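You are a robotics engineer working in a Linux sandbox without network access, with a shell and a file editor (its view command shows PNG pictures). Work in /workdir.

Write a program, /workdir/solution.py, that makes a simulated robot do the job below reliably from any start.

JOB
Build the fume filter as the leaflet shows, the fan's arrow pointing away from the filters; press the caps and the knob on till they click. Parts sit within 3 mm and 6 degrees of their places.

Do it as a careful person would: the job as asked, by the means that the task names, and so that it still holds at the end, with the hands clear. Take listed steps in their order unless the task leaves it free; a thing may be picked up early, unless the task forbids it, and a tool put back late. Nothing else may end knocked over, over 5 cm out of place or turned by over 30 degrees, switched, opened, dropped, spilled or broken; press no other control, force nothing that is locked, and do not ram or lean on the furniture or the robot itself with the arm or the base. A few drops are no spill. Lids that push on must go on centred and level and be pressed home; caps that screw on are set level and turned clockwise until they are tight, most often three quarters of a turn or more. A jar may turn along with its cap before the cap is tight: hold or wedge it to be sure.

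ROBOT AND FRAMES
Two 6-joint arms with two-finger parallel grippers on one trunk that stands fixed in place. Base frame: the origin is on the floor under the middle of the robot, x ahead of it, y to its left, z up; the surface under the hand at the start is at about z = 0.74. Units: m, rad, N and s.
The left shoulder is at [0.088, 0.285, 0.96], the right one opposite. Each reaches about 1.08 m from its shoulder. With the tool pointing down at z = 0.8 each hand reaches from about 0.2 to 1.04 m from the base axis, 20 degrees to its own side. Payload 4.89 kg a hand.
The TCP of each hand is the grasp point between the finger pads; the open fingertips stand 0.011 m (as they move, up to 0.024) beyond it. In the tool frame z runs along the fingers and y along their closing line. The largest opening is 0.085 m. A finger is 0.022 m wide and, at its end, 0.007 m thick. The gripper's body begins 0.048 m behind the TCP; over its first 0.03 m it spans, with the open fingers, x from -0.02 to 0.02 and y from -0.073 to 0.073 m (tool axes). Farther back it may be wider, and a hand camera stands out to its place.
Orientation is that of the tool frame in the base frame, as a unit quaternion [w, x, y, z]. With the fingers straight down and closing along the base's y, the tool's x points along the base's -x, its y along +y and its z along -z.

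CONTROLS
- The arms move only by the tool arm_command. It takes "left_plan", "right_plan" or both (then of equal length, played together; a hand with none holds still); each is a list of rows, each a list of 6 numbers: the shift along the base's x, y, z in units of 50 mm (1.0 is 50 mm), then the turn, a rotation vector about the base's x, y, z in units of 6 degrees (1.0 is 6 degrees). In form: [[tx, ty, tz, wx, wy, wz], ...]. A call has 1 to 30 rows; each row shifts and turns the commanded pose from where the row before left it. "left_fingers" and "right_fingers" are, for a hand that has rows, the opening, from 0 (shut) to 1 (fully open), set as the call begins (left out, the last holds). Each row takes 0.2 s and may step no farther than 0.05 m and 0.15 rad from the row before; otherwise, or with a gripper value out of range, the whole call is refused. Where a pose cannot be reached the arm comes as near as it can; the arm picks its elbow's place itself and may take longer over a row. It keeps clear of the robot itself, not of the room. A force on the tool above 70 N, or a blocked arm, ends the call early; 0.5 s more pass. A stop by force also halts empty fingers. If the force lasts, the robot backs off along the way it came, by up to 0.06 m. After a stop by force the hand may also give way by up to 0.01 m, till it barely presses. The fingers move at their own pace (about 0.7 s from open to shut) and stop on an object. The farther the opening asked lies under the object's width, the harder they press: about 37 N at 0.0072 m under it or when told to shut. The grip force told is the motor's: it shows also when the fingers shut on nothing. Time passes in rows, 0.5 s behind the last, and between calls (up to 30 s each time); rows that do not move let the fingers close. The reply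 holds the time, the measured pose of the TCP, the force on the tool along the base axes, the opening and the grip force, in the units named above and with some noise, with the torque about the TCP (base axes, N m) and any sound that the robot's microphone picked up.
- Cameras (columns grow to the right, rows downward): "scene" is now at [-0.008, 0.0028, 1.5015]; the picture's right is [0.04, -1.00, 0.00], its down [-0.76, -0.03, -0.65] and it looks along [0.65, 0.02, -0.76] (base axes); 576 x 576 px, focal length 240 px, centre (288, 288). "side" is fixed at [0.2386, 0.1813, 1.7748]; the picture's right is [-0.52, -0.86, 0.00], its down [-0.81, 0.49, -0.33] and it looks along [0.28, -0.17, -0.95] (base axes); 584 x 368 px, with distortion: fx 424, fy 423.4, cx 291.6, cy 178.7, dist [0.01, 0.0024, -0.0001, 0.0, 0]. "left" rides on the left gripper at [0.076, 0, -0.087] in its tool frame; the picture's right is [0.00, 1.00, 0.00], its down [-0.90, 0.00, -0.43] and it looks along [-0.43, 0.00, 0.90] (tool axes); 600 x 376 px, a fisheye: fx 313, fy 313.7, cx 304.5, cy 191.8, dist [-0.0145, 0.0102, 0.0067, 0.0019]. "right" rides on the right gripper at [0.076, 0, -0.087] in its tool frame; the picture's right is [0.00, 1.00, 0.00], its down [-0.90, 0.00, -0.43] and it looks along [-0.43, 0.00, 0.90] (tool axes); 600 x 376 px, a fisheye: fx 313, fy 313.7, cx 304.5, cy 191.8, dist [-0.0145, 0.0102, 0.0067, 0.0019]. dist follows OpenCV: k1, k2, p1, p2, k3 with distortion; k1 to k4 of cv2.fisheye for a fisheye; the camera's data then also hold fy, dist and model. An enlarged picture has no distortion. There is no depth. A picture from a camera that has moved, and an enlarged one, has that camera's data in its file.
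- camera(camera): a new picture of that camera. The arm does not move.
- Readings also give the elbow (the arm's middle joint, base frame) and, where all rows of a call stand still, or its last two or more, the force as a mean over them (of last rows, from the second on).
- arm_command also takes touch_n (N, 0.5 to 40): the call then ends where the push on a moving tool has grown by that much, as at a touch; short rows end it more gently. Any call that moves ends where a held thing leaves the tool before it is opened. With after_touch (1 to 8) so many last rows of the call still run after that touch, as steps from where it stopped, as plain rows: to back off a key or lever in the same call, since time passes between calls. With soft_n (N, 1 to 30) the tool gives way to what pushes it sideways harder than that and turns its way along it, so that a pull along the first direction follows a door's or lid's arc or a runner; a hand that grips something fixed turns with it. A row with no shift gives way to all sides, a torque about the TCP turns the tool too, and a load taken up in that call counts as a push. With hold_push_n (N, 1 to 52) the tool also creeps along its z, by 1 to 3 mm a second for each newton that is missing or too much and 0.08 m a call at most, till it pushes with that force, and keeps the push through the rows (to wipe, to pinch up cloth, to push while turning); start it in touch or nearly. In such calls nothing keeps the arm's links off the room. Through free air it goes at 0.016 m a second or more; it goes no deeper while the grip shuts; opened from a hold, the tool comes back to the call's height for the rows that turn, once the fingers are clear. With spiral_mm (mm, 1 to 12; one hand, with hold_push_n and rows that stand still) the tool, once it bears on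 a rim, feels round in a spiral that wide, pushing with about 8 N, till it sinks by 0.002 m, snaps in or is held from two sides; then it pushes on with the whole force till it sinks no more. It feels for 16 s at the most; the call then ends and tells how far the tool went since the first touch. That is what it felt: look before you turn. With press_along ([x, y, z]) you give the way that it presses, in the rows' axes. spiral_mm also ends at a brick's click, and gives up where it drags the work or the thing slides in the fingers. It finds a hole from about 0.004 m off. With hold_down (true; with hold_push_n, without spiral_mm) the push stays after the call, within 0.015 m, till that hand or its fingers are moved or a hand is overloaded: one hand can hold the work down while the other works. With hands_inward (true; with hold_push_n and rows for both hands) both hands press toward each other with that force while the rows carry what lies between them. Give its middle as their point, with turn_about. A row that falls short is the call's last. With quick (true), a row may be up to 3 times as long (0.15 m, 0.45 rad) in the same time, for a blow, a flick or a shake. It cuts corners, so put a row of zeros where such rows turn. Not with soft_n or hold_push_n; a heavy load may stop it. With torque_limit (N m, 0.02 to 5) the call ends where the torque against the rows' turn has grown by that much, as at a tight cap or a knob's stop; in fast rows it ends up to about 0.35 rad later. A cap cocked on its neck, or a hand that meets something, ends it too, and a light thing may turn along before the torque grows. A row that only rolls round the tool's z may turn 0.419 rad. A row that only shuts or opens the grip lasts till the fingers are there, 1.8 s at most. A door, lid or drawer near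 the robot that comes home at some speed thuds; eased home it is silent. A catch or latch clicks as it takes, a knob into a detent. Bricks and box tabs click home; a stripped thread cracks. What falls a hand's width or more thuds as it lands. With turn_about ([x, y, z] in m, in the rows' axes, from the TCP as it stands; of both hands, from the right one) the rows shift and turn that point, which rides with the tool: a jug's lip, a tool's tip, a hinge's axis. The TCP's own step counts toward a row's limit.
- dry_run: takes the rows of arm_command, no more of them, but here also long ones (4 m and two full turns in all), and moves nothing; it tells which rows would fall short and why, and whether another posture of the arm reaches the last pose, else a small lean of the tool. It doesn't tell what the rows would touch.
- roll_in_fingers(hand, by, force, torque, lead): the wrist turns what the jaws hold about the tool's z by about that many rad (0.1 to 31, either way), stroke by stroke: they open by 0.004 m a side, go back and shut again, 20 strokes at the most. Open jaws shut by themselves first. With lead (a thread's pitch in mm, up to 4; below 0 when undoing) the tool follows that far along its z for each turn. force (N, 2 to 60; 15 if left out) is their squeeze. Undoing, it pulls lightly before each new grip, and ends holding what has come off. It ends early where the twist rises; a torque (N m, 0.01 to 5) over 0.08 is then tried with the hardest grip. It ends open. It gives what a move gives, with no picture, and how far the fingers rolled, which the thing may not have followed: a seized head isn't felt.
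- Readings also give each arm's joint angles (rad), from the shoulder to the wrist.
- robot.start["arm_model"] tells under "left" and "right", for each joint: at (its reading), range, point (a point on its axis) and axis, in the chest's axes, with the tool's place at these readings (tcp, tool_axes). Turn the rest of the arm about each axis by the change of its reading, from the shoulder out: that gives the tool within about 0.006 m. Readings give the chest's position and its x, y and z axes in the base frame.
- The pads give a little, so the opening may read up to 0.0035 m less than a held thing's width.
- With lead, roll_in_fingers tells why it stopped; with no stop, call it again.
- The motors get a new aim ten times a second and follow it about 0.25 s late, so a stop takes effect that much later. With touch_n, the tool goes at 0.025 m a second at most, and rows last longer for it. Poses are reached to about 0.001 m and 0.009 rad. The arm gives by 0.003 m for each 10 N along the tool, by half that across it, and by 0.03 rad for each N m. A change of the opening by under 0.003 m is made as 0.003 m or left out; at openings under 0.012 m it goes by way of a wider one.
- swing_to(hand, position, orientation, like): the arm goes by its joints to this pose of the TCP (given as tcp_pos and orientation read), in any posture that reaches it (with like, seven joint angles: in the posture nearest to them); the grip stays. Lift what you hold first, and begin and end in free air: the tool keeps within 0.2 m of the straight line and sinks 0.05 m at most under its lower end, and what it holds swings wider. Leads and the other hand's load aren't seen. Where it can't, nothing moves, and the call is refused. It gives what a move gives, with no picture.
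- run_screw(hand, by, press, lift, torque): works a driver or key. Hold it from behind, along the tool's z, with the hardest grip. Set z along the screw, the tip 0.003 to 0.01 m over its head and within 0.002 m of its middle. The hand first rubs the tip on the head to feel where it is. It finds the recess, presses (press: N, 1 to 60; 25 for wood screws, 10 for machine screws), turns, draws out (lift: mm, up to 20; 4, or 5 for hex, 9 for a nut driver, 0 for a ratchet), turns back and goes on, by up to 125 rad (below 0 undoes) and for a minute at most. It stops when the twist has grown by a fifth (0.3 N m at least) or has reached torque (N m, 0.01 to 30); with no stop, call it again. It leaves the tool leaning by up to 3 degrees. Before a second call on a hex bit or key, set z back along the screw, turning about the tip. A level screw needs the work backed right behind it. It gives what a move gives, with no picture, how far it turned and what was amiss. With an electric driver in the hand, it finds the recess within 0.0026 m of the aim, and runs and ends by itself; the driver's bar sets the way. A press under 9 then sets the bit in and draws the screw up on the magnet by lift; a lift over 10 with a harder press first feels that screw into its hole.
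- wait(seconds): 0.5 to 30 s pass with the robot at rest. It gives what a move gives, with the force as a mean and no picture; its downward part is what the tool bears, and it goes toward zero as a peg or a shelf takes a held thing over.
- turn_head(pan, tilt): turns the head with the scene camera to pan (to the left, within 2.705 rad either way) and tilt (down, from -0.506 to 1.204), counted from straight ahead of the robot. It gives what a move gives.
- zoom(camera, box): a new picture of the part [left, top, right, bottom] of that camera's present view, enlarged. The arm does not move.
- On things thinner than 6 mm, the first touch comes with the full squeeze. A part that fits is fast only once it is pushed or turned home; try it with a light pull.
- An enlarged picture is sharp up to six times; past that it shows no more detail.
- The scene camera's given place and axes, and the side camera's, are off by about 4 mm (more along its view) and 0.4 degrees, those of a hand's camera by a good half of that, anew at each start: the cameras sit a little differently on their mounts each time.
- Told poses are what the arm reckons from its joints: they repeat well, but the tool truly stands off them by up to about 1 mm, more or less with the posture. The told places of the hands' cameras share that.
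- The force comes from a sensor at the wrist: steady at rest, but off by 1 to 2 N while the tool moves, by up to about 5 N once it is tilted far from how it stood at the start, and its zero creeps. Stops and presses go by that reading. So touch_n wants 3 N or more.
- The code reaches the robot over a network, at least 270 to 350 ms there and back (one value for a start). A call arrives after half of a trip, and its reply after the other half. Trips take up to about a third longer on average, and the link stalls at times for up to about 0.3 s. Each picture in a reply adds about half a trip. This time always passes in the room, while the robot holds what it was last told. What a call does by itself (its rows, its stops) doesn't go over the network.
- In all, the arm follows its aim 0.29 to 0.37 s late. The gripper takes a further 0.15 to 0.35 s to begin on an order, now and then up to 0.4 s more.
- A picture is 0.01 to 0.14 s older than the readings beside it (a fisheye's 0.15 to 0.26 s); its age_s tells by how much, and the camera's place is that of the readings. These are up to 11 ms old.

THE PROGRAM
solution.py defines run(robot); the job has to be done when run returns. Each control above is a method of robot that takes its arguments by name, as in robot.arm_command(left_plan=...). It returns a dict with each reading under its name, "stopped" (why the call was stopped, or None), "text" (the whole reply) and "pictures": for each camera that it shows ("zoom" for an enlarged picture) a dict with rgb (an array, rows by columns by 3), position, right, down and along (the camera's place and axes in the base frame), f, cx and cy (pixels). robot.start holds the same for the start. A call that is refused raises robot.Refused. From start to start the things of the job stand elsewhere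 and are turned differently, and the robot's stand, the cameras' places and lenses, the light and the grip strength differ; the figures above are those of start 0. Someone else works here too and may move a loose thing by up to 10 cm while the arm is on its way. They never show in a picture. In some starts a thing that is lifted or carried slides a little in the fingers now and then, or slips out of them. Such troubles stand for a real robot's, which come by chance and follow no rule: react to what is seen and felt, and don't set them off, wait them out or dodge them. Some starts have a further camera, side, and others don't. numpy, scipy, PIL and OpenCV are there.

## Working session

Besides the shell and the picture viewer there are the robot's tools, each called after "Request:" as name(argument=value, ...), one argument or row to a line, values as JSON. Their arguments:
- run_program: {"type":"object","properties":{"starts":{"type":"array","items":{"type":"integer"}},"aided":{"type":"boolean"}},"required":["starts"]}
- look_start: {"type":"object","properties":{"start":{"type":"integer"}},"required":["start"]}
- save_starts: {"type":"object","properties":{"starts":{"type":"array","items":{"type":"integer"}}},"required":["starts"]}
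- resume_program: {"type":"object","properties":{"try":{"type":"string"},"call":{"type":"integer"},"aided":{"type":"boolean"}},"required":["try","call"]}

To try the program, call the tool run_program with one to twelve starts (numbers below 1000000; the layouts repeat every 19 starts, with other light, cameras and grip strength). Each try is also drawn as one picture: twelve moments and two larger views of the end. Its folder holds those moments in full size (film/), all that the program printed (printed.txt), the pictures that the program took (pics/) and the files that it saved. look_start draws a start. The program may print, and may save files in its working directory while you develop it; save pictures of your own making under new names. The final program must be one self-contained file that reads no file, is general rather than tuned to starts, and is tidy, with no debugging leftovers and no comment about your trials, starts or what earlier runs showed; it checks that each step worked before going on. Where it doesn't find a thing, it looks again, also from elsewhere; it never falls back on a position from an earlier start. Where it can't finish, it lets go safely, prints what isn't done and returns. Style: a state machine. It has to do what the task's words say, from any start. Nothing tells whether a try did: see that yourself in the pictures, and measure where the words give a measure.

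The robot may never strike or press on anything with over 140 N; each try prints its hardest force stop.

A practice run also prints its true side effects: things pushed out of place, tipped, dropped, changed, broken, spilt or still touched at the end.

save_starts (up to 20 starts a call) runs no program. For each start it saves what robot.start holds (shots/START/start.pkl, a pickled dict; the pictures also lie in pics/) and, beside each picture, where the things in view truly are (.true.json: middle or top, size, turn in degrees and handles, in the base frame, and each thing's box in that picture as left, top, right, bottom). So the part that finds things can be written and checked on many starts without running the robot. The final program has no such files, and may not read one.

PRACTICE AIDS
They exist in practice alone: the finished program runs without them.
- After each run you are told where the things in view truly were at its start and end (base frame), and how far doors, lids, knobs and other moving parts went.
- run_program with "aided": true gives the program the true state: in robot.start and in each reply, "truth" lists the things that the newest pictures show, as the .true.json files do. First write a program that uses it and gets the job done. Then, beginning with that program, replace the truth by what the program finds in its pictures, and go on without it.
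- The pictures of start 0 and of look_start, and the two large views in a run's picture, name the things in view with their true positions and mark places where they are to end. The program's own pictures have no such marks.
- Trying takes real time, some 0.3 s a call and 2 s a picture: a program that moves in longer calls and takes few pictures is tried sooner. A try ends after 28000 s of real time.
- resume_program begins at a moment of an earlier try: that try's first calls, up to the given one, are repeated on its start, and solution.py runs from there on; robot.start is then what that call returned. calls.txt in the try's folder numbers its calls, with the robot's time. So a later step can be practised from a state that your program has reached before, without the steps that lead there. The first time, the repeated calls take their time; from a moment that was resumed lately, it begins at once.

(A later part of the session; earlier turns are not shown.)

```bash
cd /workdir && ls && wc -l solution.py dev/src/*.py && tail -60 solution.py
```

```text
dev
pics
runs
shots
solution.py
start0
tools_truth.py
  2039 solution.py
   145 dev/src/00_geometry.py
   192 dev/src/10_models.py
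   215 dev/src/20_vision.py
   344 dev/src/25_search.py
   207 dev/src/30_arm.py
   235 dev/src/40_plan.py
   579 dev/src/50_task.py
   120 dev/src/90_debug.py
  4076 total
_stock = Job.take_stock
def take_stock(self, pictures, centre, reach):
    before = list(self.loose); old = [p.pose for p in before]; _stock(self, pictures, centre, reach)
    log('   stock', (centre * 1000).round(), 'new:', ' | '.join(f'{p.shape.name} {p.merit:.2f} {_show(p.pose).round().astype(int).tolist()}' for p in self.loose if p not in before),
        'gone:', [p.shape.name for p in before if p not in self.loose], 'moved:', [(p.shape.name, _d(p.pose, T).round().astype(int).tolist()) for p, T in zip(before, old) if p.pose is not T])
Job.take_stock = take_stock
_sight = sight
def sight(shape, start, pictures, spread, others):
    T, m = _sight(shape, start, pictures, spread, others)
    if _S['state'] == 'inspect': log(f'    merit={m:.2f}')
    return T, m
_SHAPES = dict(BASE=BASE, POST=POST, LID=LID, SCREEN=SCREEN, PLEATED=PLEATED, CARBON=CARBON, FAN=FAN, GRILLE=GRILLE, WINDOW=WINDOW, CAP=CAP, KNOB=KNOB)
def _snapshot(job):
    nm = {v: k for k, v in _SHAPES.items()}
    return dict(base=job.base, leaflet=job.leaflet, trays=job.trays, loose=[(nm[p.shape], p.pose, p.merit, None) for p in job.loose], built=[(nm[s], T) for s, T in job.built],
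                steps=[(nm[s], T) for s, T in job.steps], arms=[(a.correction, a.middle, a.lens, a.mount, a.shoulder) for a in job.arms], n=_S['n'], floor=(job.floor.origin, np.packbits(job.floor.seen), np.packbits(job.floor.bare)))
_enter = Job.enter
def enter(self, state):
    _S['state'] = name = state.__name__; _S['job'] = self
    if DROP and name == 'grip':
        rng = _S.setdefault('rng', np.random.default_rng(int(abs(self.arms[0].correction[0, 3]) * 1e9)))
        done = _S.setdefault('dropped', set()); first = len(self.built) not in done; done.add(len(self.built))
        _S['drop'] = (3 if rng.random() < .5 else int(rng.integers(6, 36))) if first and rng.random() < DROP * (1 if self.shape.folds else .6) else None
    if DROP and name == 'search' and self.visits[state] >= 8: raise GiveUp('not found')
    if name in ('choose', 'search') and self.steps:
        snap = _snapshot(self)
        if _S.get('lens'): snap['arms'] = [(a, b, None, d, e) for a, b, c, d, e in snap['arms']]
        _S['lens'] = 1
        pickle.dump(snap, open(f"snap{_S['n']:04d}.pkl", 'wb'))
        if len(self.built) >= STOP_AFTER: return None
    extra = ''
    if name == 'approach':
        m = self.move; extra = f"{m.arm.name} cost {m.cost:.1f} final {m.final or m.onward and 'Hand' or not m.grasp.width and 'Drag'} tilt {np.degrees(np.arccos(-(m.start @ m.grasp.tool)[2, 2] * .9999999)):.0f} of {m.part.shape.name} at {_show(m.start).round()}"
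    if name in ('release', 'insert', 'recover') or name == 'carry' and self.misses: extra = f'height {self.height() * 1000:.1f}'
    if name == 'recover': extra += f' at {_show(self.arm.pose @ self.held).round()}'
    log(f"{name} [{len(self.built)} {self.shape.name if self.steps else ''}] #{_S['n']} {_S['t']:.0f}s cpu {time.process_time():.0f}", extra)
    return _enter(self, state)
Job.enter = enter
_run = run
def run(robot):
    if RESUME:
        import base64, zlib
        snap = pickle.loads(zlib.decompress(base64.b64decode(RESUME)))
        robot.start['pictures'] = {n: dict(a[2], rgb=np.zeros((376, 600, 3))) for n, a in zip(('left', 'right'), snap['arms'])}
        robot.start['arm_model'] = {n: dict(point=[a[4] - robot.start['chest position']]) for n, a in zip(('left', 'right'), snap['arms'])}
        _S['n'] = snap['n']
        def find_base(job):
            job.base, job.leaflet, job.trays = snap['base'], snap['leaflet'], snap['trays']
            job.loose = [Part(_SHAPES[s], T, m) for s, T, m, c in snap['loose']]; job.ready = True
            job.floor = f = Floor(job.base[:3, 3]); f.origin = snap['floor'][0]; f.seen, f.bare = (np.unpackbits(a).reshape(f.seen.shape) > 0 for a in snap['floor'][1:])
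            job.built, job.steps = ([(_SHAPES[s], T) for s, T in snap[k]] for k in ('built', 'steps'))
            for arm, a in zip(job.arms, snap['arms']):
                arm.correction, arm.middle, arm.mount, arm.keep_out = a[0], a[1], a[3], job.leaflet
            return job.choose
        Job.find_base = find_base
    try:
        _run(_Robot(robot))
    except Exception:
        log(traceback.format_exc()); print(traceback.format_exc()[-600:])
    print(f"end t={_S['t']:.0f} calls={_S['n']} pics={_S['pics']} cpu={time.process_time():.0f}")
```

Request:
run_program(
  starts=[114,115,116,117,119,120,121,124,125,130,131,132],
)

```text
start 114: the program ran to its end; ended at 1838 s after 720 calls; force stops 0; side effects: none; picture: runs/017_start114/film.png
truly, at the start (base frame, m): filter base middle [0.601, 0.023, 0.794], turned -87.0 degrees; slotted post middle [0.577, -0.182, 0.79], turned -98.0 degrees; slotted post middle [0.577, -0.242, 0.79], turned -91.0 degrees; slotted post middle [0.578, -0.302, 0.79], turned -84.0 degrees; slotted post middle [0.579, -0.362, 0.79], turned -77.0 degrees; side window middle [0.636, -0.271, 0.789], turned 1.0 degrees; end grille middle [0.51, 0.232, 0.789], turned -91.0 degrees; side window middle [0.686, -0.271, 0.789], turned 1.0 degrees; end grille middle [0.646, 0.425, 0.789], turned -91.0 degrees; dust screen middle [0.51, 0.292, 0.789], turned -91.0 degrees; pleated filter middle [0.765, 0.355, 0.751], turned 23.0 degrees; carbon cassette middle [0.512, 0.431, 0.789], turned -91.0 degrees; carbon cassette middle [0.645, 0.26, 0.789], turned -91.0 degrees; filter fan middle [0.511, 0.361, 0.789], turned 89.0 degrees; filter lid middle [0.468, -0.273, 0.763], turned -89.0 degrees; rod cap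 middle [0.58, 0.328, 0.756], turned 14.0 degrees
truly, at the end (base frame, m): filter base middle [0.6, 0.023, 0.794], turned -87.0 degrees; slotted post middle [0.578, -0.079, 0.793], turned -88.0 degrees; slotted post middle [0.678, -0.073, 0.793], turned -87.0 degrees; slotted post middle [0.667, 0.126, 0.793], turned -87.0 degrees; slotted post middle [0.567, 0.121, 0.793], turned -87.0 degrees; side window middle [0.572, 0.021, 0.792], turned 3.0 degrees; end grille middle [0.628, -0.076, 0.792], turned -87.0 degrees; side window middle [0.673, 0.026, 0.792], turned 3.0 degrees; end grille middle [0.616, 0.124, 0.792], turned -87.0 degrees; dust screen middle [0.619, 0.095, 0.792], turned -87.0 degrees; pleated filter middle [0.621, 0.063, 0.792], turned -87.0 degrees; carbon cassette middle [0.624, -0.004, 0.792], turned -87.0 degrees; carbon cassette middle [0.622, 0.028, 0.792], turned -87.0 degrees; filter fan middle [0.626, -0.04, 0.792], turned -87.0 degrees; filter lid middle [0.623, 0.024, 0.848], turned -87.0 degrees; rod cap middle [0.678, -0.073, 0.847], turned -18.0 degrees
The fume filter is built.
end t=1838 calls=720 pics=171 cpu=273

start 115: the program ran to its end; ended at 1307 s after 446 calls; force stops 0; side effects: none; picture: runs/017_start115/film.png
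truly, at the start (base frame, m): filter base middle [0.736, 0.079, 0.794], turned -4.0 degrees; slotted post middle [0.729, -0.124, 0.79], turned -99.0 degrees; slotted post middle [0.729, -0.184, 0.79], turned -92.0 degrees; slotted post middle [0.729, -0.244, 0.79], turned -85.0 degrees; slotted post middle [0.729, -0.304, 0.79], turned -78.0 degrees; side window middle [0.787, -0.214, 0.789], turned 0.0 degrees; end grille middle [0.657, 0.29, 0.789], turned -91.0 degrees; side window middle [0.837, -0.214, 0.789], turned 0.0 degrees; end grille middle [0.794, 0.484, 0.789], turned -91.0 degrees; dust screen middle [0.657, 0.35, 0.789], turned -91.0 degrees; pleated filter middle [0.831, 0.437, 0.789], turned -91.0 degrees; carbon cassette middle [0.659, 0.49, 0.789], turned -91.0 degrees; carbon cassette middle [0.792, 0.319, 0.789], turned -91.0 degrees; filter fan middle [0.658, 0.42, 0.789], turned 89.0 degrees; filter lid middle [0.602, -0.324, 0.763], turned 98.0 degrees; rod cap middle [0.728, 0.458, 0.756], turned 33.0 degrees
truly, at the end (base frame, m): filter base middle [0.736, 0.079, 0.794], turned -4.0 degrees; slotted post middle [0.634, 0.059, 0.793], turned 86.0 degrees; slotted post middle [0.841, 0.144, 0.793], turned -95.0 degrees; slotted post middle [0.833, 0.044, 0.793], turned -94.0 degrees; slotted post middle [0.642, 0.159, 0.793], turned -90.0 degrees; side window middle [0.787, -0.214, 0.789], turned 0.0 degrees; end grille middle [0.595, 0.209, 0.753], turned -91.0 degrees; side window middle [0.837, -0.214, 0.789], turned 0.0 degrees; end grille middle [0.794, 0.484, 0.789], turned -91.0 degrees; dust screen middle [0.667, 0.107, 0.792], turned 176.0 degrees; pleated filter middle [0.698, 0.105, 0.792], turned 176.0 degrees; carbon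 cassette middle [0.765, 0.1, 0.792], turned 176.0 degrees; carbon cassette middle [0.733, 0.102, 0.792], turned 176.0 degrees; filter fan middle [0.801, 0.097, 0.792], turned -5.0 degrees; filter lid middle [0.602, -0.324, 0.763], turned 98.0 degrees; rod cap middle [0.728, 0.458, 0.756], turned 33.0 degrees
Stopped: not found.
Not done: end grille, end grille, side window, side window, lid, cap, cap, cap, cap, knob
end t=1306 calls=446 pics=118 cpu=289

start 116: the program ran to its end; ended at 1733 s after 673 calls; force stops 0; side effects: none; picture: runs/017_start116/film.png
truly, at the start (base frame, m): filter base middle [0.747, -0.013, 0.794], turned -88.0 degrees; slotted post middle [0.751, -0.225, 0.79], turned -103.0 degrees; slotted post middle [0.747, -0.284, 0.79], turned -96.0 degrees; slotted post middle [0.743, -0.344, 0.79], turned -89.0 degrees; slotted post middle [0.739, -0.404, 0.79], turned -82.0 degrees; side window middle [0.803, -0.318, 0.789], turned -4.0 degrees; end grille middle [0.66, 0.175, 0.789], turned -90.0 degrees; side window middle [0.853, -0.322, 0.789], turned -4.0 degrees; end grille middle [0.795, 0.37, 0.789], turned -90.0 degrees; dust screen middle [0.66, 0.235, 0.789], turned -90.0 degrees; pleated filter middle [0.776, 0.326, 0.789], turned 111.0 degrees; carbon cassette middle [0.66, 0.375, 0.789], turned -90.0 degrees; carbon cassette middle [0.795, 0.205, 0.789], turned -90.0 degrees; filter fan middle [0.66, 0.305, 0.789], turned 90.0 degrees; filter lid middle [0.636, -0.307, 0.763], turned -94.0 degrees; rod cap middle [0.57, 0.38, 0.756], turned -90.0 degrees
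truly, at the end (base frame, m): filter base middle [0.747, -0.013, 0.794], turned -88.0 degrees; slotted post middle [0.723, -0.113, 0.793], turned -88.0 degrees; slotted post middle [0.823, -0.11, 0.793], turned -88.0 degrees; slotted post middle [0.816, 0.09, 0.793], turned -88.0 degrees; slotted post middle [0.716, 0.086, 0.793], turned -89.0 degrees; side window middle [0.82, -0.011, 0.792], turned 2.0 degrees; end grille middle [0.772, -0.112, 0.792], turned -89.0 degrees; side window middle [0.719, -0.013, 0.792], turned 2.0 degrees; end grille middle [0.766, 0.087, 0.792], turned -88.0 degrees; dust screen middle [0.767, 0.059, 0.792], turned -88.0 degrees; pleated filter middle [0.768, 0.028, 0.792], turned 92.0 degrees; carbon cassette middle [0.77, -0.039, 0.792], turned -88.0 degrees; carbon cassette middle [0.77, -0.008, 0.792], turned -88.0 degrees; filter fan middle [0.772, -0.076, 0.792], turned -88.0 degrees; filter lid middle [0.77, -0.012, 0.848], turned -88.0 degrees; rod cap middle [0.723, -0.114, 0.847], turned -133.0 degrees
The fume filter is built.
end t=1732 calls=673 pics=173 cpu=223

start 117: the program ran to its end; ended at 1232 s after 372 calls; force stops 0; side effects: none; picture: runs/017_start117/film.png
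truly, at the start (base frame, m): filter base middle [0.806, 0.039, 0.794], turned -82.0 degrees; slotted post middle [0.786, -0.168, 0.79], turned -95.0 degrees; slotted post middle [0.79, -0.228, 0.79], turned -88.0 degrees; slotted post middle [0.794, -0.288, 0.79], turned -81.0 degrees; slotted post middle [0.798, -0.348, 0.79], turned -74.0 degrees; side window middle [0.85, -0.254, 0.789], turned 4.0 degrees; end grille middle [0.71, 0.225, 0.789], turned -90.0 degrees; side window middle [0.9, -0.251, 0.789], turned 4.0 degrees; end grille middle [0.845, 0.42, 0.789], turned -90.0 degrees; dust screen middle [0.71, 0.285, 0.789], turned -90.0 degrees; pleated filter middle [0.845, 0.34, 0.789], turned -90.0 degrees; carbon cassette middle [0.71, 0.425, 0.789], turned -90.0 degrees; carbon cassette middle [0.845, 0.255, 0.789], turned -90.0 degrees; filter fan middle [0.71, 0.355, 0.789], turned 90.0 degrees; filter lid middle [0.682, -0.265, 0.763], turned -86.0 degrees; rod cap middle [0.767, 0.316, 0.756], turned -25.0 degrees
truly, at the end (base frame, m): filter base middle [0.806, 0.039, 0.794], turned -82.0 degrees; slotted post middle [0.865, 0.147, 0.793], turned -83.0 degrees; slotted post middle [0.891, -0.051, 0.793], turned -82.0 degrees; slotted post middle [0.791, -0.063, 0.793], turned -82.0 degrees; slotted post middle [0.765, 0.135, 0.793], turned -83.0 degrees; side window middle [0.85, -0.254, 0.789], turned 4.0 degrees; end grille middle [0.71, 0.224, 0.789], turned -90.0 degrees; side window middle [0.9, -0.251, 0.789], turned 4.0 degrees; end grille middle [0.845, 0.419, 0.789], turned -90.0 degrees; dust screen middle [0.818, 0.113, 0.792], turned -82.0 degrees; pleated filter middle [0.822, 0.081, 0.792], turned -82.0 degrees; carbon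 cassette middle [0.828, 0.047, 0.792], turned 98.0 degrees; carbon cassette middle [0.911, 0.008, 0.759], turned -172.0 degrees; filter fan middle [0.71, 0.354, 0.789], turned 90.0 degrees; filter lid middle [0.682, -0.265, 0.763], turned -86.0 degrees; rod cap middle [0.767, 0.315, 0.756], turned -25.0 degrees
Stopped: not found.
Not done: carbon cassette, fan, end grille, end grille, side window, side window, lid, cap, cap, cap, cap, knob
end t=1232 calls=372 pics=105 cpu=348

start 119: the program ran to its end; ended at 1715 s after 670 calls; force stops 0; side effects: none; picture: runs/017_start119/film.png
truly, at the start (base frame, m): filter base middle [0.753, -0.003, 0.794], turned -171.0 degrees; slotted post middle [0.747, -0.228, 0.79], turned -98.0 degrees; slotted post middle [0.747, -0.288, 0.79], turned -91.0 degrees; slotted post middle [0.748, -0.348, 0.79], turned -84.0 degrees; slotted post middle [0.748, -0.408, 0.79], turned -77.0 degrees; side window middle [0.805, -0.317, 0.789], turned 1.0 degrees; end grille middle [0.66, 0.175, 0.789], turned -90.0 degrees; side window middle [0.855, -0.317, 0.789], turned 1.0 degrees; end grille middle [0.795, 0.37, 0.789], turned -90.0 degrees; dust screen middle [0.66, 0.235, 0.789], turned -90.0 degrees; pleated filter middle [0.874, 0.305, 0.788], turned 71.0 degrees; carbon cassette middle [0.66, 0.375, 0.789], turned -90.0 degrees; carbon cassette middle [0.795, 0.205, 0.789], turned -90.0 degrees; filter fan middle [0.66, 0.305, 0.789], turned 90.0 degrees; filter lid middle [0.638, -0.375, 0.763], turned -90.0 degrees; rod cap middle [0.728, 0.378, 0.756], turned 51.0 degrees
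truly, at the end (base frame, m): filter base middle [0.753, -0.002, 0.794], turned -171.0 degrees; slotted post middle [0.665, -0.089, 0.793], turned -81.0 degrees; slotted post middle [0.863, -0.058, 0.793], turned -80.0 degrees; slotted post middle [0.847, 0.042, 0.793], turned -81.0 degrees; slotted post middle [0.65, 0.01, 0.793], turned -81.0 degrees; side window middle [0.764, -0.073, 0.792], turned 99.0 degrees; end grille middle [0.658, -0.04, 0.792], turned -171.0 degrees; side window middle [0.748, 0.026, 0.792], turned 99.0 degrees; end grille middle [0.855, -0.007, 0.792], turned -171.0 degrees; dust screen middle [0.827, -0.013, 0.792], turned -171.0 degrees; pleated filter middle [0.795, -0.018, 0.792], turned 9.0 degrees; carbon cassette middle [0.729, -0.028, 0.792], turned -171.0 degrees; carbon cassette middle [0.76, -0.023, 0.792], turned -171.0 degrees; filter fan middle [0.693, -0.035, 0.792], turned -171.0 degrees; filter lid middle [0.756, -0.024, 0.848], turned 9.0 degrees; rod cap middle [0.847, 0.041, 0.847], turned 16.0 degrees
The fume filter is built.
end t=1714 calls=670 pics=157 cpu=182

start 120: the program ran to its end; ended at 931 s after 302 calls; force stops 0; side effects: none; picture: runs/017_start120/film.png
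truly, at the start (base frame, m): filter base middle [0.824, -0.132, 0.794], turned -94.0 degrees; slotted post middle [0.783, -0.34, 0.79], turned -96.0 degrees; slotted post middle [0.786, -0.4, 0.79], turned -89.0 degrees; slotted post middle [0.789, -0.459, 0.79], turned -82.0 degrees; slotted post middle [0.792, -0.519, 0.79], turned -75.0 degrees; side window middle [0.846, -0.427, 0.789], turned 3.0 degrees; end grille middle [0.724, 0.081, 0.789], turned -89.0 degrees; side window middle [0.896, -0.424, 0.789], turned 3.0 degrees; end grille middle [0.856, 0.278, 0.789], turned -89.0 degrees; dust screen middle [0.723, 0.141, 0.789], turned -89.0 degrees; pleated filter middle [0.857, 0.198, 0.789], turned -89.0 degrees; carbon cassette middle [0.721, 0.281, 0.789], turned -89.0 degrees; carbon cassette middle [0.858, 0.113, 0.789], turned -89.0 degrees; filter fan middle [0.722, 0.211, 0.789], turned 91.0 degrees; filter lid middle [0.678, -0.435, 0.763], turned -87.0 degrees; rod cap middle [0.89, 0.308, 0.756], turned -158.0 degrees
truly, at the end (base frame, m): filter base middle [0.824, -0.132, 0.794], turned -94.0 degrees; slotted post middle [0.904, -0.038, 0.793], turned -95.0 degrees; slotted post middle [0.888, -0.238, 0.793], turned -94.0 degrees; slotted post middle [0.804, -0.03, 0.793], turned -94.0 degrees; slotted post middle [0.789, -0.229, 0.793], turned -95.0 degrees; side window middle [0.846, -0.427, 0.789], turned 3.0 degrees; end grille middle [0.724, 0.081, 0.789], turned -89.0 degrees; side window middle [0.896, -0.424, 0.789], turned 3.0 degrees; end grille middle [0.856, 0.278, 0.789], turned -89.0 degrees; dust screen middle [0.852, -0.063, 0.792], turned -95.0 degrees; pleated filter middle [0.849, -0.095, 0.792], turned -95.0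 degrees; carbon cassette middle [0.846, -0.13, 0.792], turned -94.0 degrees; carbon cassette middle [0.855, 0.113, 0.789], turned -89.0 degrees; filter fan middle [0.722, 0.211, 0.789], turned 91.0 degrees; filter lid middle [0.678, -0.435, 0.763], turned -87.0 degrees; rod cap middle [0.89, 0.307, 0.756], turned -158.0 degrees
Stopped: no headway with the carbon cassette.
Not done: carbon cassette, fan, end grille, end grille, side window, side window, lid, cap, cap, cap, cap, knob
end t=931 calls=302 pics=85 cpu=179

start 121: the program ran to its end; ended at 1331 s after 394 calls; force stops 0; side effects: none; picture: runs/017_start121/film.png
truly, at the start (base frame, m): filter base middle [0.812, -0.023, 0.794], turned -88.0 degrees; slotted post middle [0.809, -0.225, 0.79], turned -104.0 degrees; slotted post middle [0.804, -0.285, 0.79], turned -97.0 degrees; slotted post middle [0.8, -0.345, 0.79], turned -90.0 degrees; slotted post middle [0.795, -0.404, 0.79], turned -83.0 degrees; side window middle [0.86, -0.319, 0.789], turned -5.0 degrees; end grille middle [0.703, 0.181, 0.789], turned -93.0 degrees; side window middle [0.91, -0.324, 0.789], turned -5.0 degrees; end grille middle [0.847, 0.369, 0.789], turned -93.0 degrees; dust screen middle [0.706, 0.24, 0.789], turned -93.0 degrees; pleated filter middle [0.97, 0.349, 0.751], turned 85.0 degrees; carbon cassette middle [0.713, 0.38, 0.789], turned -93.0 degrees; carbon cassette middle [0.839, 0.204, 0.789], turned -93.0 degrees; filter fan middle [0.709, 0.31, 0.789], turned 87.0 degrees; filter lid middle [0.692, -0.306, 0.763], turned -95.0 degrees; rod cap middle [0.712, 0.346, 0.756], turned 102.0 degrees
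truly, at the end (base frame, m): filter base middle [0.812, -0.022, 0.794], turned -88.0 degrees; slotted post middle [0.78, 0.077, 0.793], turned -88.0 degrees; slotted post middle [0.88, 0.081, 0.793], turned -87.0 degrees; slotted post middle [0.888, -0.12, 0.793], turned -87.0 degrees; slotted post middle [0.788, -0.123, 0.793], turned -88.0 degrees; side window middle [0.86, -0.319, 0.789], turned -5.0 degrees; end grille middle [0.703, 0.18, 0.789], turned -93.0 degrees; side window middle [0.91, -0.324, 0.789], turned -5.0 degrees; end grille middle [0.847, 0.369, 0.789], turned -93.0 degrees; dust screen middle [0.838, -0.002, 0.776], turned -88.0 degrees; pleated filter middle [0.641, -0.022, 0.751], turned -60.0 degrees; carbon cassette middle [0.831, 0.049, 0.775], turned -88.0 degrees; carbon cassette middle [0.812, -0.059, 0.768], turned -58.0 degrees; filter fan middle [0.709, 0.31, 0.789], turned 87.0 degrees; filter lid middle [0.692, -0.306, 0.763], turned -95.0 degrees; rod cap middle [0.712, 0.346, 0.756], turned 102.0 degrees
Stopped: not found.
Not done: dust screen, pleated filter, carbon cassette, carbon cassette, fan, end grille, end grille, side window, side window, lid, cap, cap, cap, cap, knob
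end t=1331 calls=394 pics=103 cpu=398

start 124: the program ran to its end; ended at 1665 s after 642 calls; force stops 0; side effects: none; picture: runs/017_start124/film.png
truly, at the start (base frame, m): filter base middle [0.683, 0.046, 0.794], turned -89.0 degrees; slotted post middle [0.691, -0.188, 0.79], turned -98.0 degrees; slotted post middle [0.692, -0.248, 0.79], turned -91.0 degrees; slotted post middle [0.693, -0.308, 0.79], turned -84.0 degrees; slotted post middle [0.695, -0.368, 0.79], turned -77.0 degrees; side window middle [0.751, -0.277, 0.789], turned 1.0 degrees; end grille middle [0.61, 0.225, 0.789], turned -90.0 degrees; side window middle [0.801, -0.275, 0.789], turned 1.0 degrees; end grille middle [0.745, 0.42, 0.789], turned -90.0 degrees; dust screen middle [0.61, 0.285, 0.789], turned -90.0 degrees; pleated filter middle [0.835, 0.368, 0.786], turned -109.0 degrees; carbon cassette middle [0.61, 0.425, 0.789], turned -90.0 degrees; carbon cassette middle [0.745, 0.255, 0.789], turned -90.0 degrees; filter fan middle [0.61, 0.355, 0.789], turned 90.0 degrees; filter lid middle [0.583, -0.28, 0.763], turned -89.0 degrees; rod cap middle [0.54, 0.367, 0.756], turned -171.0 degrees
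truly, at the end (base frame, m): filter base middle [0.683, 0.046, 0.794], turned -90.0 degrees; slotted post middle [0.654, 0.146, 0.793], turned -90.0 degrees; slotted post middle [0.656, -0.054, 0.793], turned -179.0 degrees; slotted post middle [0.756, -0.053, 0.793], turned -90.0 degrees; slotted post middle [0.754, 0.147, 0.793], turned -89.0 degrees; side window middle [0.755, 0.047, 0.792], turned -179.0 degrees; end grille middle [0.707, -0.053, 0.792], turned -89.0 degrees; side window middle [0.655, 0.046, 0.792], turned -180.0 degrees; end grille middle [0.705, 0.146, 0.792], turned -90.0 degrees; dust screen middle [0.705, 0.118, 0.792], turned -89.0 degrees; pleated filter middle [0.704, 0.086, 0.792], turned -89.0 degrees; carbon cassette middle [0.705, 0.019, 0.792], turned -89.0 degrees; carbon cassette middle [0.705, 0.051, 0.792], turned -89.0 degrees; filter fan middle [0.706, -0.017, 0.792], turned -89.0 degrees; filter lid middle [0.706, 0.046, 0.848], turned 91.0 degrees; rod cap middle [0.756, -0.053, 0.847], turned 143.0 degrees
The fume filter is built.
end t=1665 calls=642 pics=158 cpu=199

start 125: the program ran to its end; ended at 1401 s after 578 calls; force stops 0; side effects: none; picture: runs/017_start125/film.png
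truly, at the start (base frame, m): filter base middle [0.629, 0.027, 0.794], turned 85.0 degrees; slotted post middle [0.648, -0.181, 0.79], turned -100.0 degrees; slotted post middle [0.647, -0.241, 0.79], turned -93.0 degrees; slotted post middle [0.645, -0.301, 0.79], turned -86.0 degrees; slotted post middle [0.644, -0.361, 0.79], turned -79.0 degrees; side window middle [0.704, -0.273, 0.789], turned -1.0 degrees; end grille middle [0.56, 0.225, 0.789], turned -90.0 degrees; side window middle [0.754, -0.274, 0.789], turned -1.0 degrees; end grille middle [0.695, 0.42, 0.789], turned -90.0 degrees; dust screen middle [0.56, 0.285, 0.789], turned -90.0 degrees; pleated filter middle [0.759, 0.356, 0.789], turned -116.0 degrees; carbon cassette middle [0.56, 0.425, 0.789], turned -90.0 degrees; carbon cassette middle [0.695, 0.255, 0.789], turned -90.0 degrees; filter fan middle [0.56, 0.355, 0.789], turned 90.0 degrees; filter lid middle [0.536, -0.268, 0.763], turned -91.0 degrees; rod cap middle [0.483, 0.363, 0.756], turned 165.0 degrees
truly, at the end (base frame, m): filter base middle [0.63, 0.027, 0.794], turned 85.0 degrees; slotted post middle [0.549, -0.066, 0.793], turned -94.0 degrees; slotted post middle [0.649, -0.075, 0.793], turned -95.0 degrees; slotted post middle [0.667, 0.124, 0.793], turned -95.0 degrees; slotted post middle [0.567, 0.133, 0.793], turned -96.0 degrees; side window middle [0.658, 0.024, 0.792], turned -5.0 degrees; end grille middle [0.616, 0.129, 0.792], turned -95.0 degrees; side window middle [0.558, 0.033, 0.792], turned -5.0 degrees; end grille middle [0.598, -0.07, 0.792], turned -95.0 degrees; dust screen middle [0.601, -0.042, 0.792], turned -95.0 degrees; pleated filter middle [0.604, -0.01, 0.792], turned -95.0 degrees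; carbon cassette middle [0.61, 0.057, 0.792], turned -95.0 degrees; carbon cassette middle [0.607, 0.024, 0.792], turned -95.0 degrees; filter fan middle [0.613, 0.093, 0.792], turned 85.0 degrees; filter lid middle [0.608, 0.03, 0.848], turned -95.0 degrees; rod cap middle [0.649, -0.075, 0.847], turned 115.0 degrees
The fume filter is built.
end t=1401 calls=578 pics=145 cpu=171

start 130: the program ran to its end; ended at 1385 s after 407 calls; force stops 0; side effects: none; picture: runs/017_start130/film.png
truly, at the start (base frame, m): filter base middle [0.7, 0.014, 0.794], turned 7.0 degrees; slotted post middle [0.687, -0.173, 0.79], turned -92.0 degrees; slotted post middle [0.694, -0.233, 0.79], turned -85.0 degrees; slotted post middle [0.701, -0.292, 0.79], turned -78.0 degrees; slotted post middle [0.708, -0.352, 0.79], turned -71.0 degrees; side window middle [0.755, -0.256, 0.789], turned 7.0 degrees; end grille middle [0.61, 0.225, 0.789], turned -90.0 degrees; side window middle [0.805, -0.25, 0.789], turned 7.0 degrees; end grille middle [0.745, 0.42, 0.789], turned -90.0 degrees; dust screen middle [0.61, 0.285, 0.789], turned -90.0 degrees; pleated filter middle [0.826, 0.36, 0.788], turned 59.0 degrees; carbon cassette middle [0.61, 0.425, 0.789], turned -90.0 degrees; carbon cassette middle [0.745, 0.255, 0.789], turned -90.0 degrees; filter fan middle [0.61, 0.355, 0.789], turned 90.0 degrees; filter lid middle [0.588, -0.275, 0.763], turned -83.0 degrees; rod cap middle [0.531, 0.346, 0.756], turned -134.0 degrees
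truly, at the end (base frame, m): filter base middle [0.7, 0.014, 0.794], turned 7.0 degrees; slotted post middle [0.605, -0.027, 0.793], turned -82.0 degrees; slotted post middle [0.803, -0.001, 0.793], turned -87.0 degrees; slotted post middle [0.79, 0.098, 0.793], turned -80.0 degrees; slotted post middle [0.592, 0.072, 0.793], turned -83.0 degrees; side window middle [0.755, -0.256, 0.789], turned 7.0 degrees; end grille middle [0.61, 0.228, 0.79], turned -90.0 degrees; side window middle [0.805, -0.25, 0.789], turned 7.0 degrees; end grille middle [0.745, 0.42, 0.789], turned -90.0 degrees; dust screen middle [0.627, 0.026, 0.792], turned 7.0 degrees; pleated filter middle [0.658, 0.03, 0.792], turned 7.0 degrees; carbon cassette middle [0.749, 0.047, 0.78], turned -161.0 degrees; carbon cassette middle [0.693, 0.035, 0.792], turned -173.0 degrees; filter fan middle [0.61, 0.355, 0.789], turned 90.0 degrees; filter lid middle [0.588, -0.275, 0.763], turned -83.0 degrees; rod cap middle [0.531, 0.346, 0.756], turned -134.0 degrees
Stopped: no headway with the carbon cassette.
Not done: carbon cassette, fan, end grille, end grille, side window, side window, lid, cap, cap, cap, cap, knob
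end t=1384 calls=407 pics=103 cpu=363

start 131: the program ran to its end; ended at 778 s after 227 calls; force stops 0; side effects: none; picture: runs/017_start131/film.png
truly, at the start (base frame, m): filter base middle [0.729, 0.047, 0.794], turned -21.0 degrees; slotted post middle [0.745, -0.161, 0.79], turned -100.0 degrees; slotted post middle [0.744, -0.221, 0.79], turned -93.0 degrees; slotted post middle [0.742, -0.281, 0.79], turned -86.0 degrees; slotted post middle [0.741, -0.341, 0.79], turned -79.0 degrees; side window middle [0.801, -0.252, 0.789], turned -1.0 degrees; end grille middle [0.66, 0.225, 0.789], turned -90.0 degrees; side window middle [0.851, -0.254, 0.789], turned -1.0 degrees; end grille middle [0.795, 0.42, 0.789], turned -90.0 degrees; dust screen middle [0.66, 0.285, 0.789], turned -90.0 degrees; pleated filter middle [0.922, 0.447, 0.751], turned -54.0 degrees; carbon cassette middle [0.66, 0.425, 0.789], turned -90.0 degrees; carbon cassette middle [0.795, 0.255, 0.789], turned -90.0 degrees; filter fan middle [0.66, 0.355, 0.789], turned 90.0 degrees; filter lid middle [0.619, -0.321, 0.763], turned -108.0 degrees; rod cap middle [0.57, 0.43, 0.756], turned -90.0 degrees
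truly, at the end (base frame, m): filter base middle [0.729, 0.046, 0.794], turned -21.0 degrees; slotted post middle [0.848, 0.077, 0.793], turned -111.0 degrees; slotted post middle [0.714, 0.199, 0.759], turned 72.0 degrees; slotted post middle [0.812, -0.016, 0.793], turned -111.0 degrees; slotted post middle [0.661, 0.149, 0.793], turned -24.0 degrees; side window middle [0.801, -0.252, 0.789], turned -1.0 degrees; end grille middle [0.66, 0.225, 0.789], turned -90.0 degrees; side window middle [0.851, -0.254, 0.789], turned -1.0 degrees; end grille middle [0.795, 0.42, 0.789], turned -90.0 degrees; dust screen middle [0.66, 0.285, 0.789], turned -90.0 degrees; pleated filter middle [0.922, 0.447, 0.751], turned -54.0 degrees; carbon cassette middle [0.66, 0.425, 0.789], turned -90.0 degrees; carbon cassette middle [0.795, 0.255, 0.789], turned -90.0 degrees; filter fan middle [0.66, 0.355, 0.789], turned 90.0 degrees; filter lid middle [0.619, -0.321, 0.763], turned -108.0 degrees; rod cap middle [0.57, 0.43, 0.756], turned -90.0 degrees
Stopped: not found.
Not done: post, dust screen, pleated filter, carbon cassette, carbon cassette, fan, end grille, end grille, side window, side window, lid, cap, cap, cap, cap, knob
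end t=778 calls=227 pics=72 cpu=265

start 132: the program ran to its end; ended at 1675 s after 655 calls; force stops 0; side effects: none; picture: runs/017_start132/film.png
truly, at the start (base frame, m): filter base middle [0.791, 0.098, 0.794], turned -88.0 degrees; slotted post middle [0.81, -0.13, 0.79], turned -106.0 degrees; slotted post middle [0.803, -0.19, 0.79], turned -99.0 degrees; slotted post middle [0.795, -0.249, 0.79], turned -92.0 degrees; slotted post middle [0.788, -0.309, 0.79], turned -85.0 degrees; side window middle [0.857, -0.226, 0.789], turned -7.0 degrees; end grille middle [0.71, 0.275, 0.789], turned -90.0 degrees; side window middle [0.906, -0.232, 0.789], turned -7.0 degrees; end grille middle [0.845, 0.47, 0.789], turned -90.0 degrees; dust screen middle [0.71, 0.335, 0.789], turned -90.0 degrees; pleated filter middle [0.812, 0.418, 0.789], turned -62.0 degrees; carbon cassette middle [0.71, 0.475, 0.789], turned -90.0 degrees; carbon cassette middle [0.845, 0.305, 0.789], turned -90.0 degrees; filter fan middle [0.71, 0.405, 0.789], turned 90.0 degrees; filter lid middle [0.667, -0.265, 0.763], turned -112.0 degrees; rod cap middle [0.612, 0.505, 0.756], turned 12.0 degrees
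truly, at the end (base frame, m): filter base middle [0.791, 0.098, 0.794], turned -88.0 degrees; slotted post middle [0.86, 0.201, 0.793], turned -88.0 degrees; slotted post middle [0.76, 0.197, 0.793], turned -89.0 degrees; slotted post middle [0.866, 0.0, 0.793], turned -88.0 degrees; slotted post middle [0.767, -0.002, 0.793], turned -92.0 degrees; side window middle [0.863, 0.099, 0.792], turned -178.0 degrees; end grille middle [0.817, -0.001, 0.792], turned -88.0 degrees; side window middle [0.763, 0.097, 0.792], turned 2.0 degrees; end grille middle [0.81, 0.199, 0.792], turned -88.0 degrees; dust screen middle [0.811, 0.17, 0.792], turned -88.0 degrees; pleated filter middle [0.813, 0.138, 0.792], turned -88.0 degrees; carbon cassette middle [0.814, 0.071, 0.792], turned -88.0 degrees; carbon cassette middle [0.813, 0.104, 0.792], turned -88.0 degrees; filter fan middle [0.816, 0.035, 0.792], turned -88.0 degrees; filter lid middle [0.814, 0.099, 0.848], turned -88.0 degrees; rod cap middle [0.76, 0.197, 0.847], turned -169.0 degrees
The fume filter is built.
end t=1674 calls=655 pics=160 cpu=226
```

```bash
cd /workdir && cp -r dev/src dev/src_017 && for s in 115 117 120; do echo "=== $s"; python3 dev/sum.py 017_start$s; done
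```

```text
=== 115
017_start115 9 built #445 1302s cpu289
   0 post #0: a.86 l0 RECOVER#63height 115.7 at [841. 144. 908. -0. -0. 86.] c.22 SEARCH#68 a.80 l10 h0.2 c.74
   3 post #161: a.75 l0H HAND_OVER#169 h0.2 c.78 HIGH0.85
   9 grille #327: a.90 l0 RECOVER#338height 123.5 at [711. 223. 916. -0. -0. 60.] SEARCH#339 a.98 l10DRAG DRAG#350 SEARCH#352 a.87 l10DRAG DRAG#364 SEARCH#366 a.97 l10DRAG DRAG#377 SEARCH#379 a.87 l10DRAG DRAG#390 SEARCH#392 a.86 l0DRAG DRAG#404 SEARCH#406 a.75 l0DRAG DRAG#417 SEARCH#419 a.97 l10DRAG DRAG#430 SEARCH#432 a.96 l10DRAG DRAG#443
=== 117
017_start117 7 built #371 1211s cpu348
   2 post #102: a.83 r0 RECOVER#113height 36.5 at [ 794. -288. 830. -0. 0. 99.] SEARCH#114 a.83 r0 h0.1 c.79
   4 screen #174: a.95 l0 RECOVER#191height 21.1 at [818. 112. 813. -0. -0. 98.] c.95
   6 cassette #219: a.96 l0 RECOVER#229height 123.3 at [ 847. 48. 915. 0. 0. 98.] SEARCH#230 a.95 l10DRAG DRAG#241 SEARCH#243 a.79 r46H HAND_OVER#257 slid(0.58>0.91 x2 z-4 r1) h0.1 c.95
   7 cassette #288: a.96 l10 RECOVER#298height 123.3 at [850. 17. 915. -0. -0. 98.] SEARCH#299 a.98 l20DRAG DRAG#312 SEARCH#314 a.98 r20DRAG DRAG#325 SEARCH#327 SEARCH#333 a.04 SEARCH#342 SEARCH#348 SEARCH#354 a.20 SEARCH#364
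=== 120
017_start120 7 built #302 931s cpu179
   3 post #124: a.86 r0 RECOVER#133height 37.7 at [ 792. -519. 830. 0. -0. 105.] SEARCH#134 a.85 r0 h0.3 c.78
   7 cassette #239: a.93 l20 RECOVER#249height 37.4 at [ 857. 112. 829. -126. -128. -0.] SEARCH#250 a.95 a.94 a.93 a.95 a.94 a.92 a.88 a.95 a.91 a.93 a.95 a.96 a.92 a.94 a.94
```

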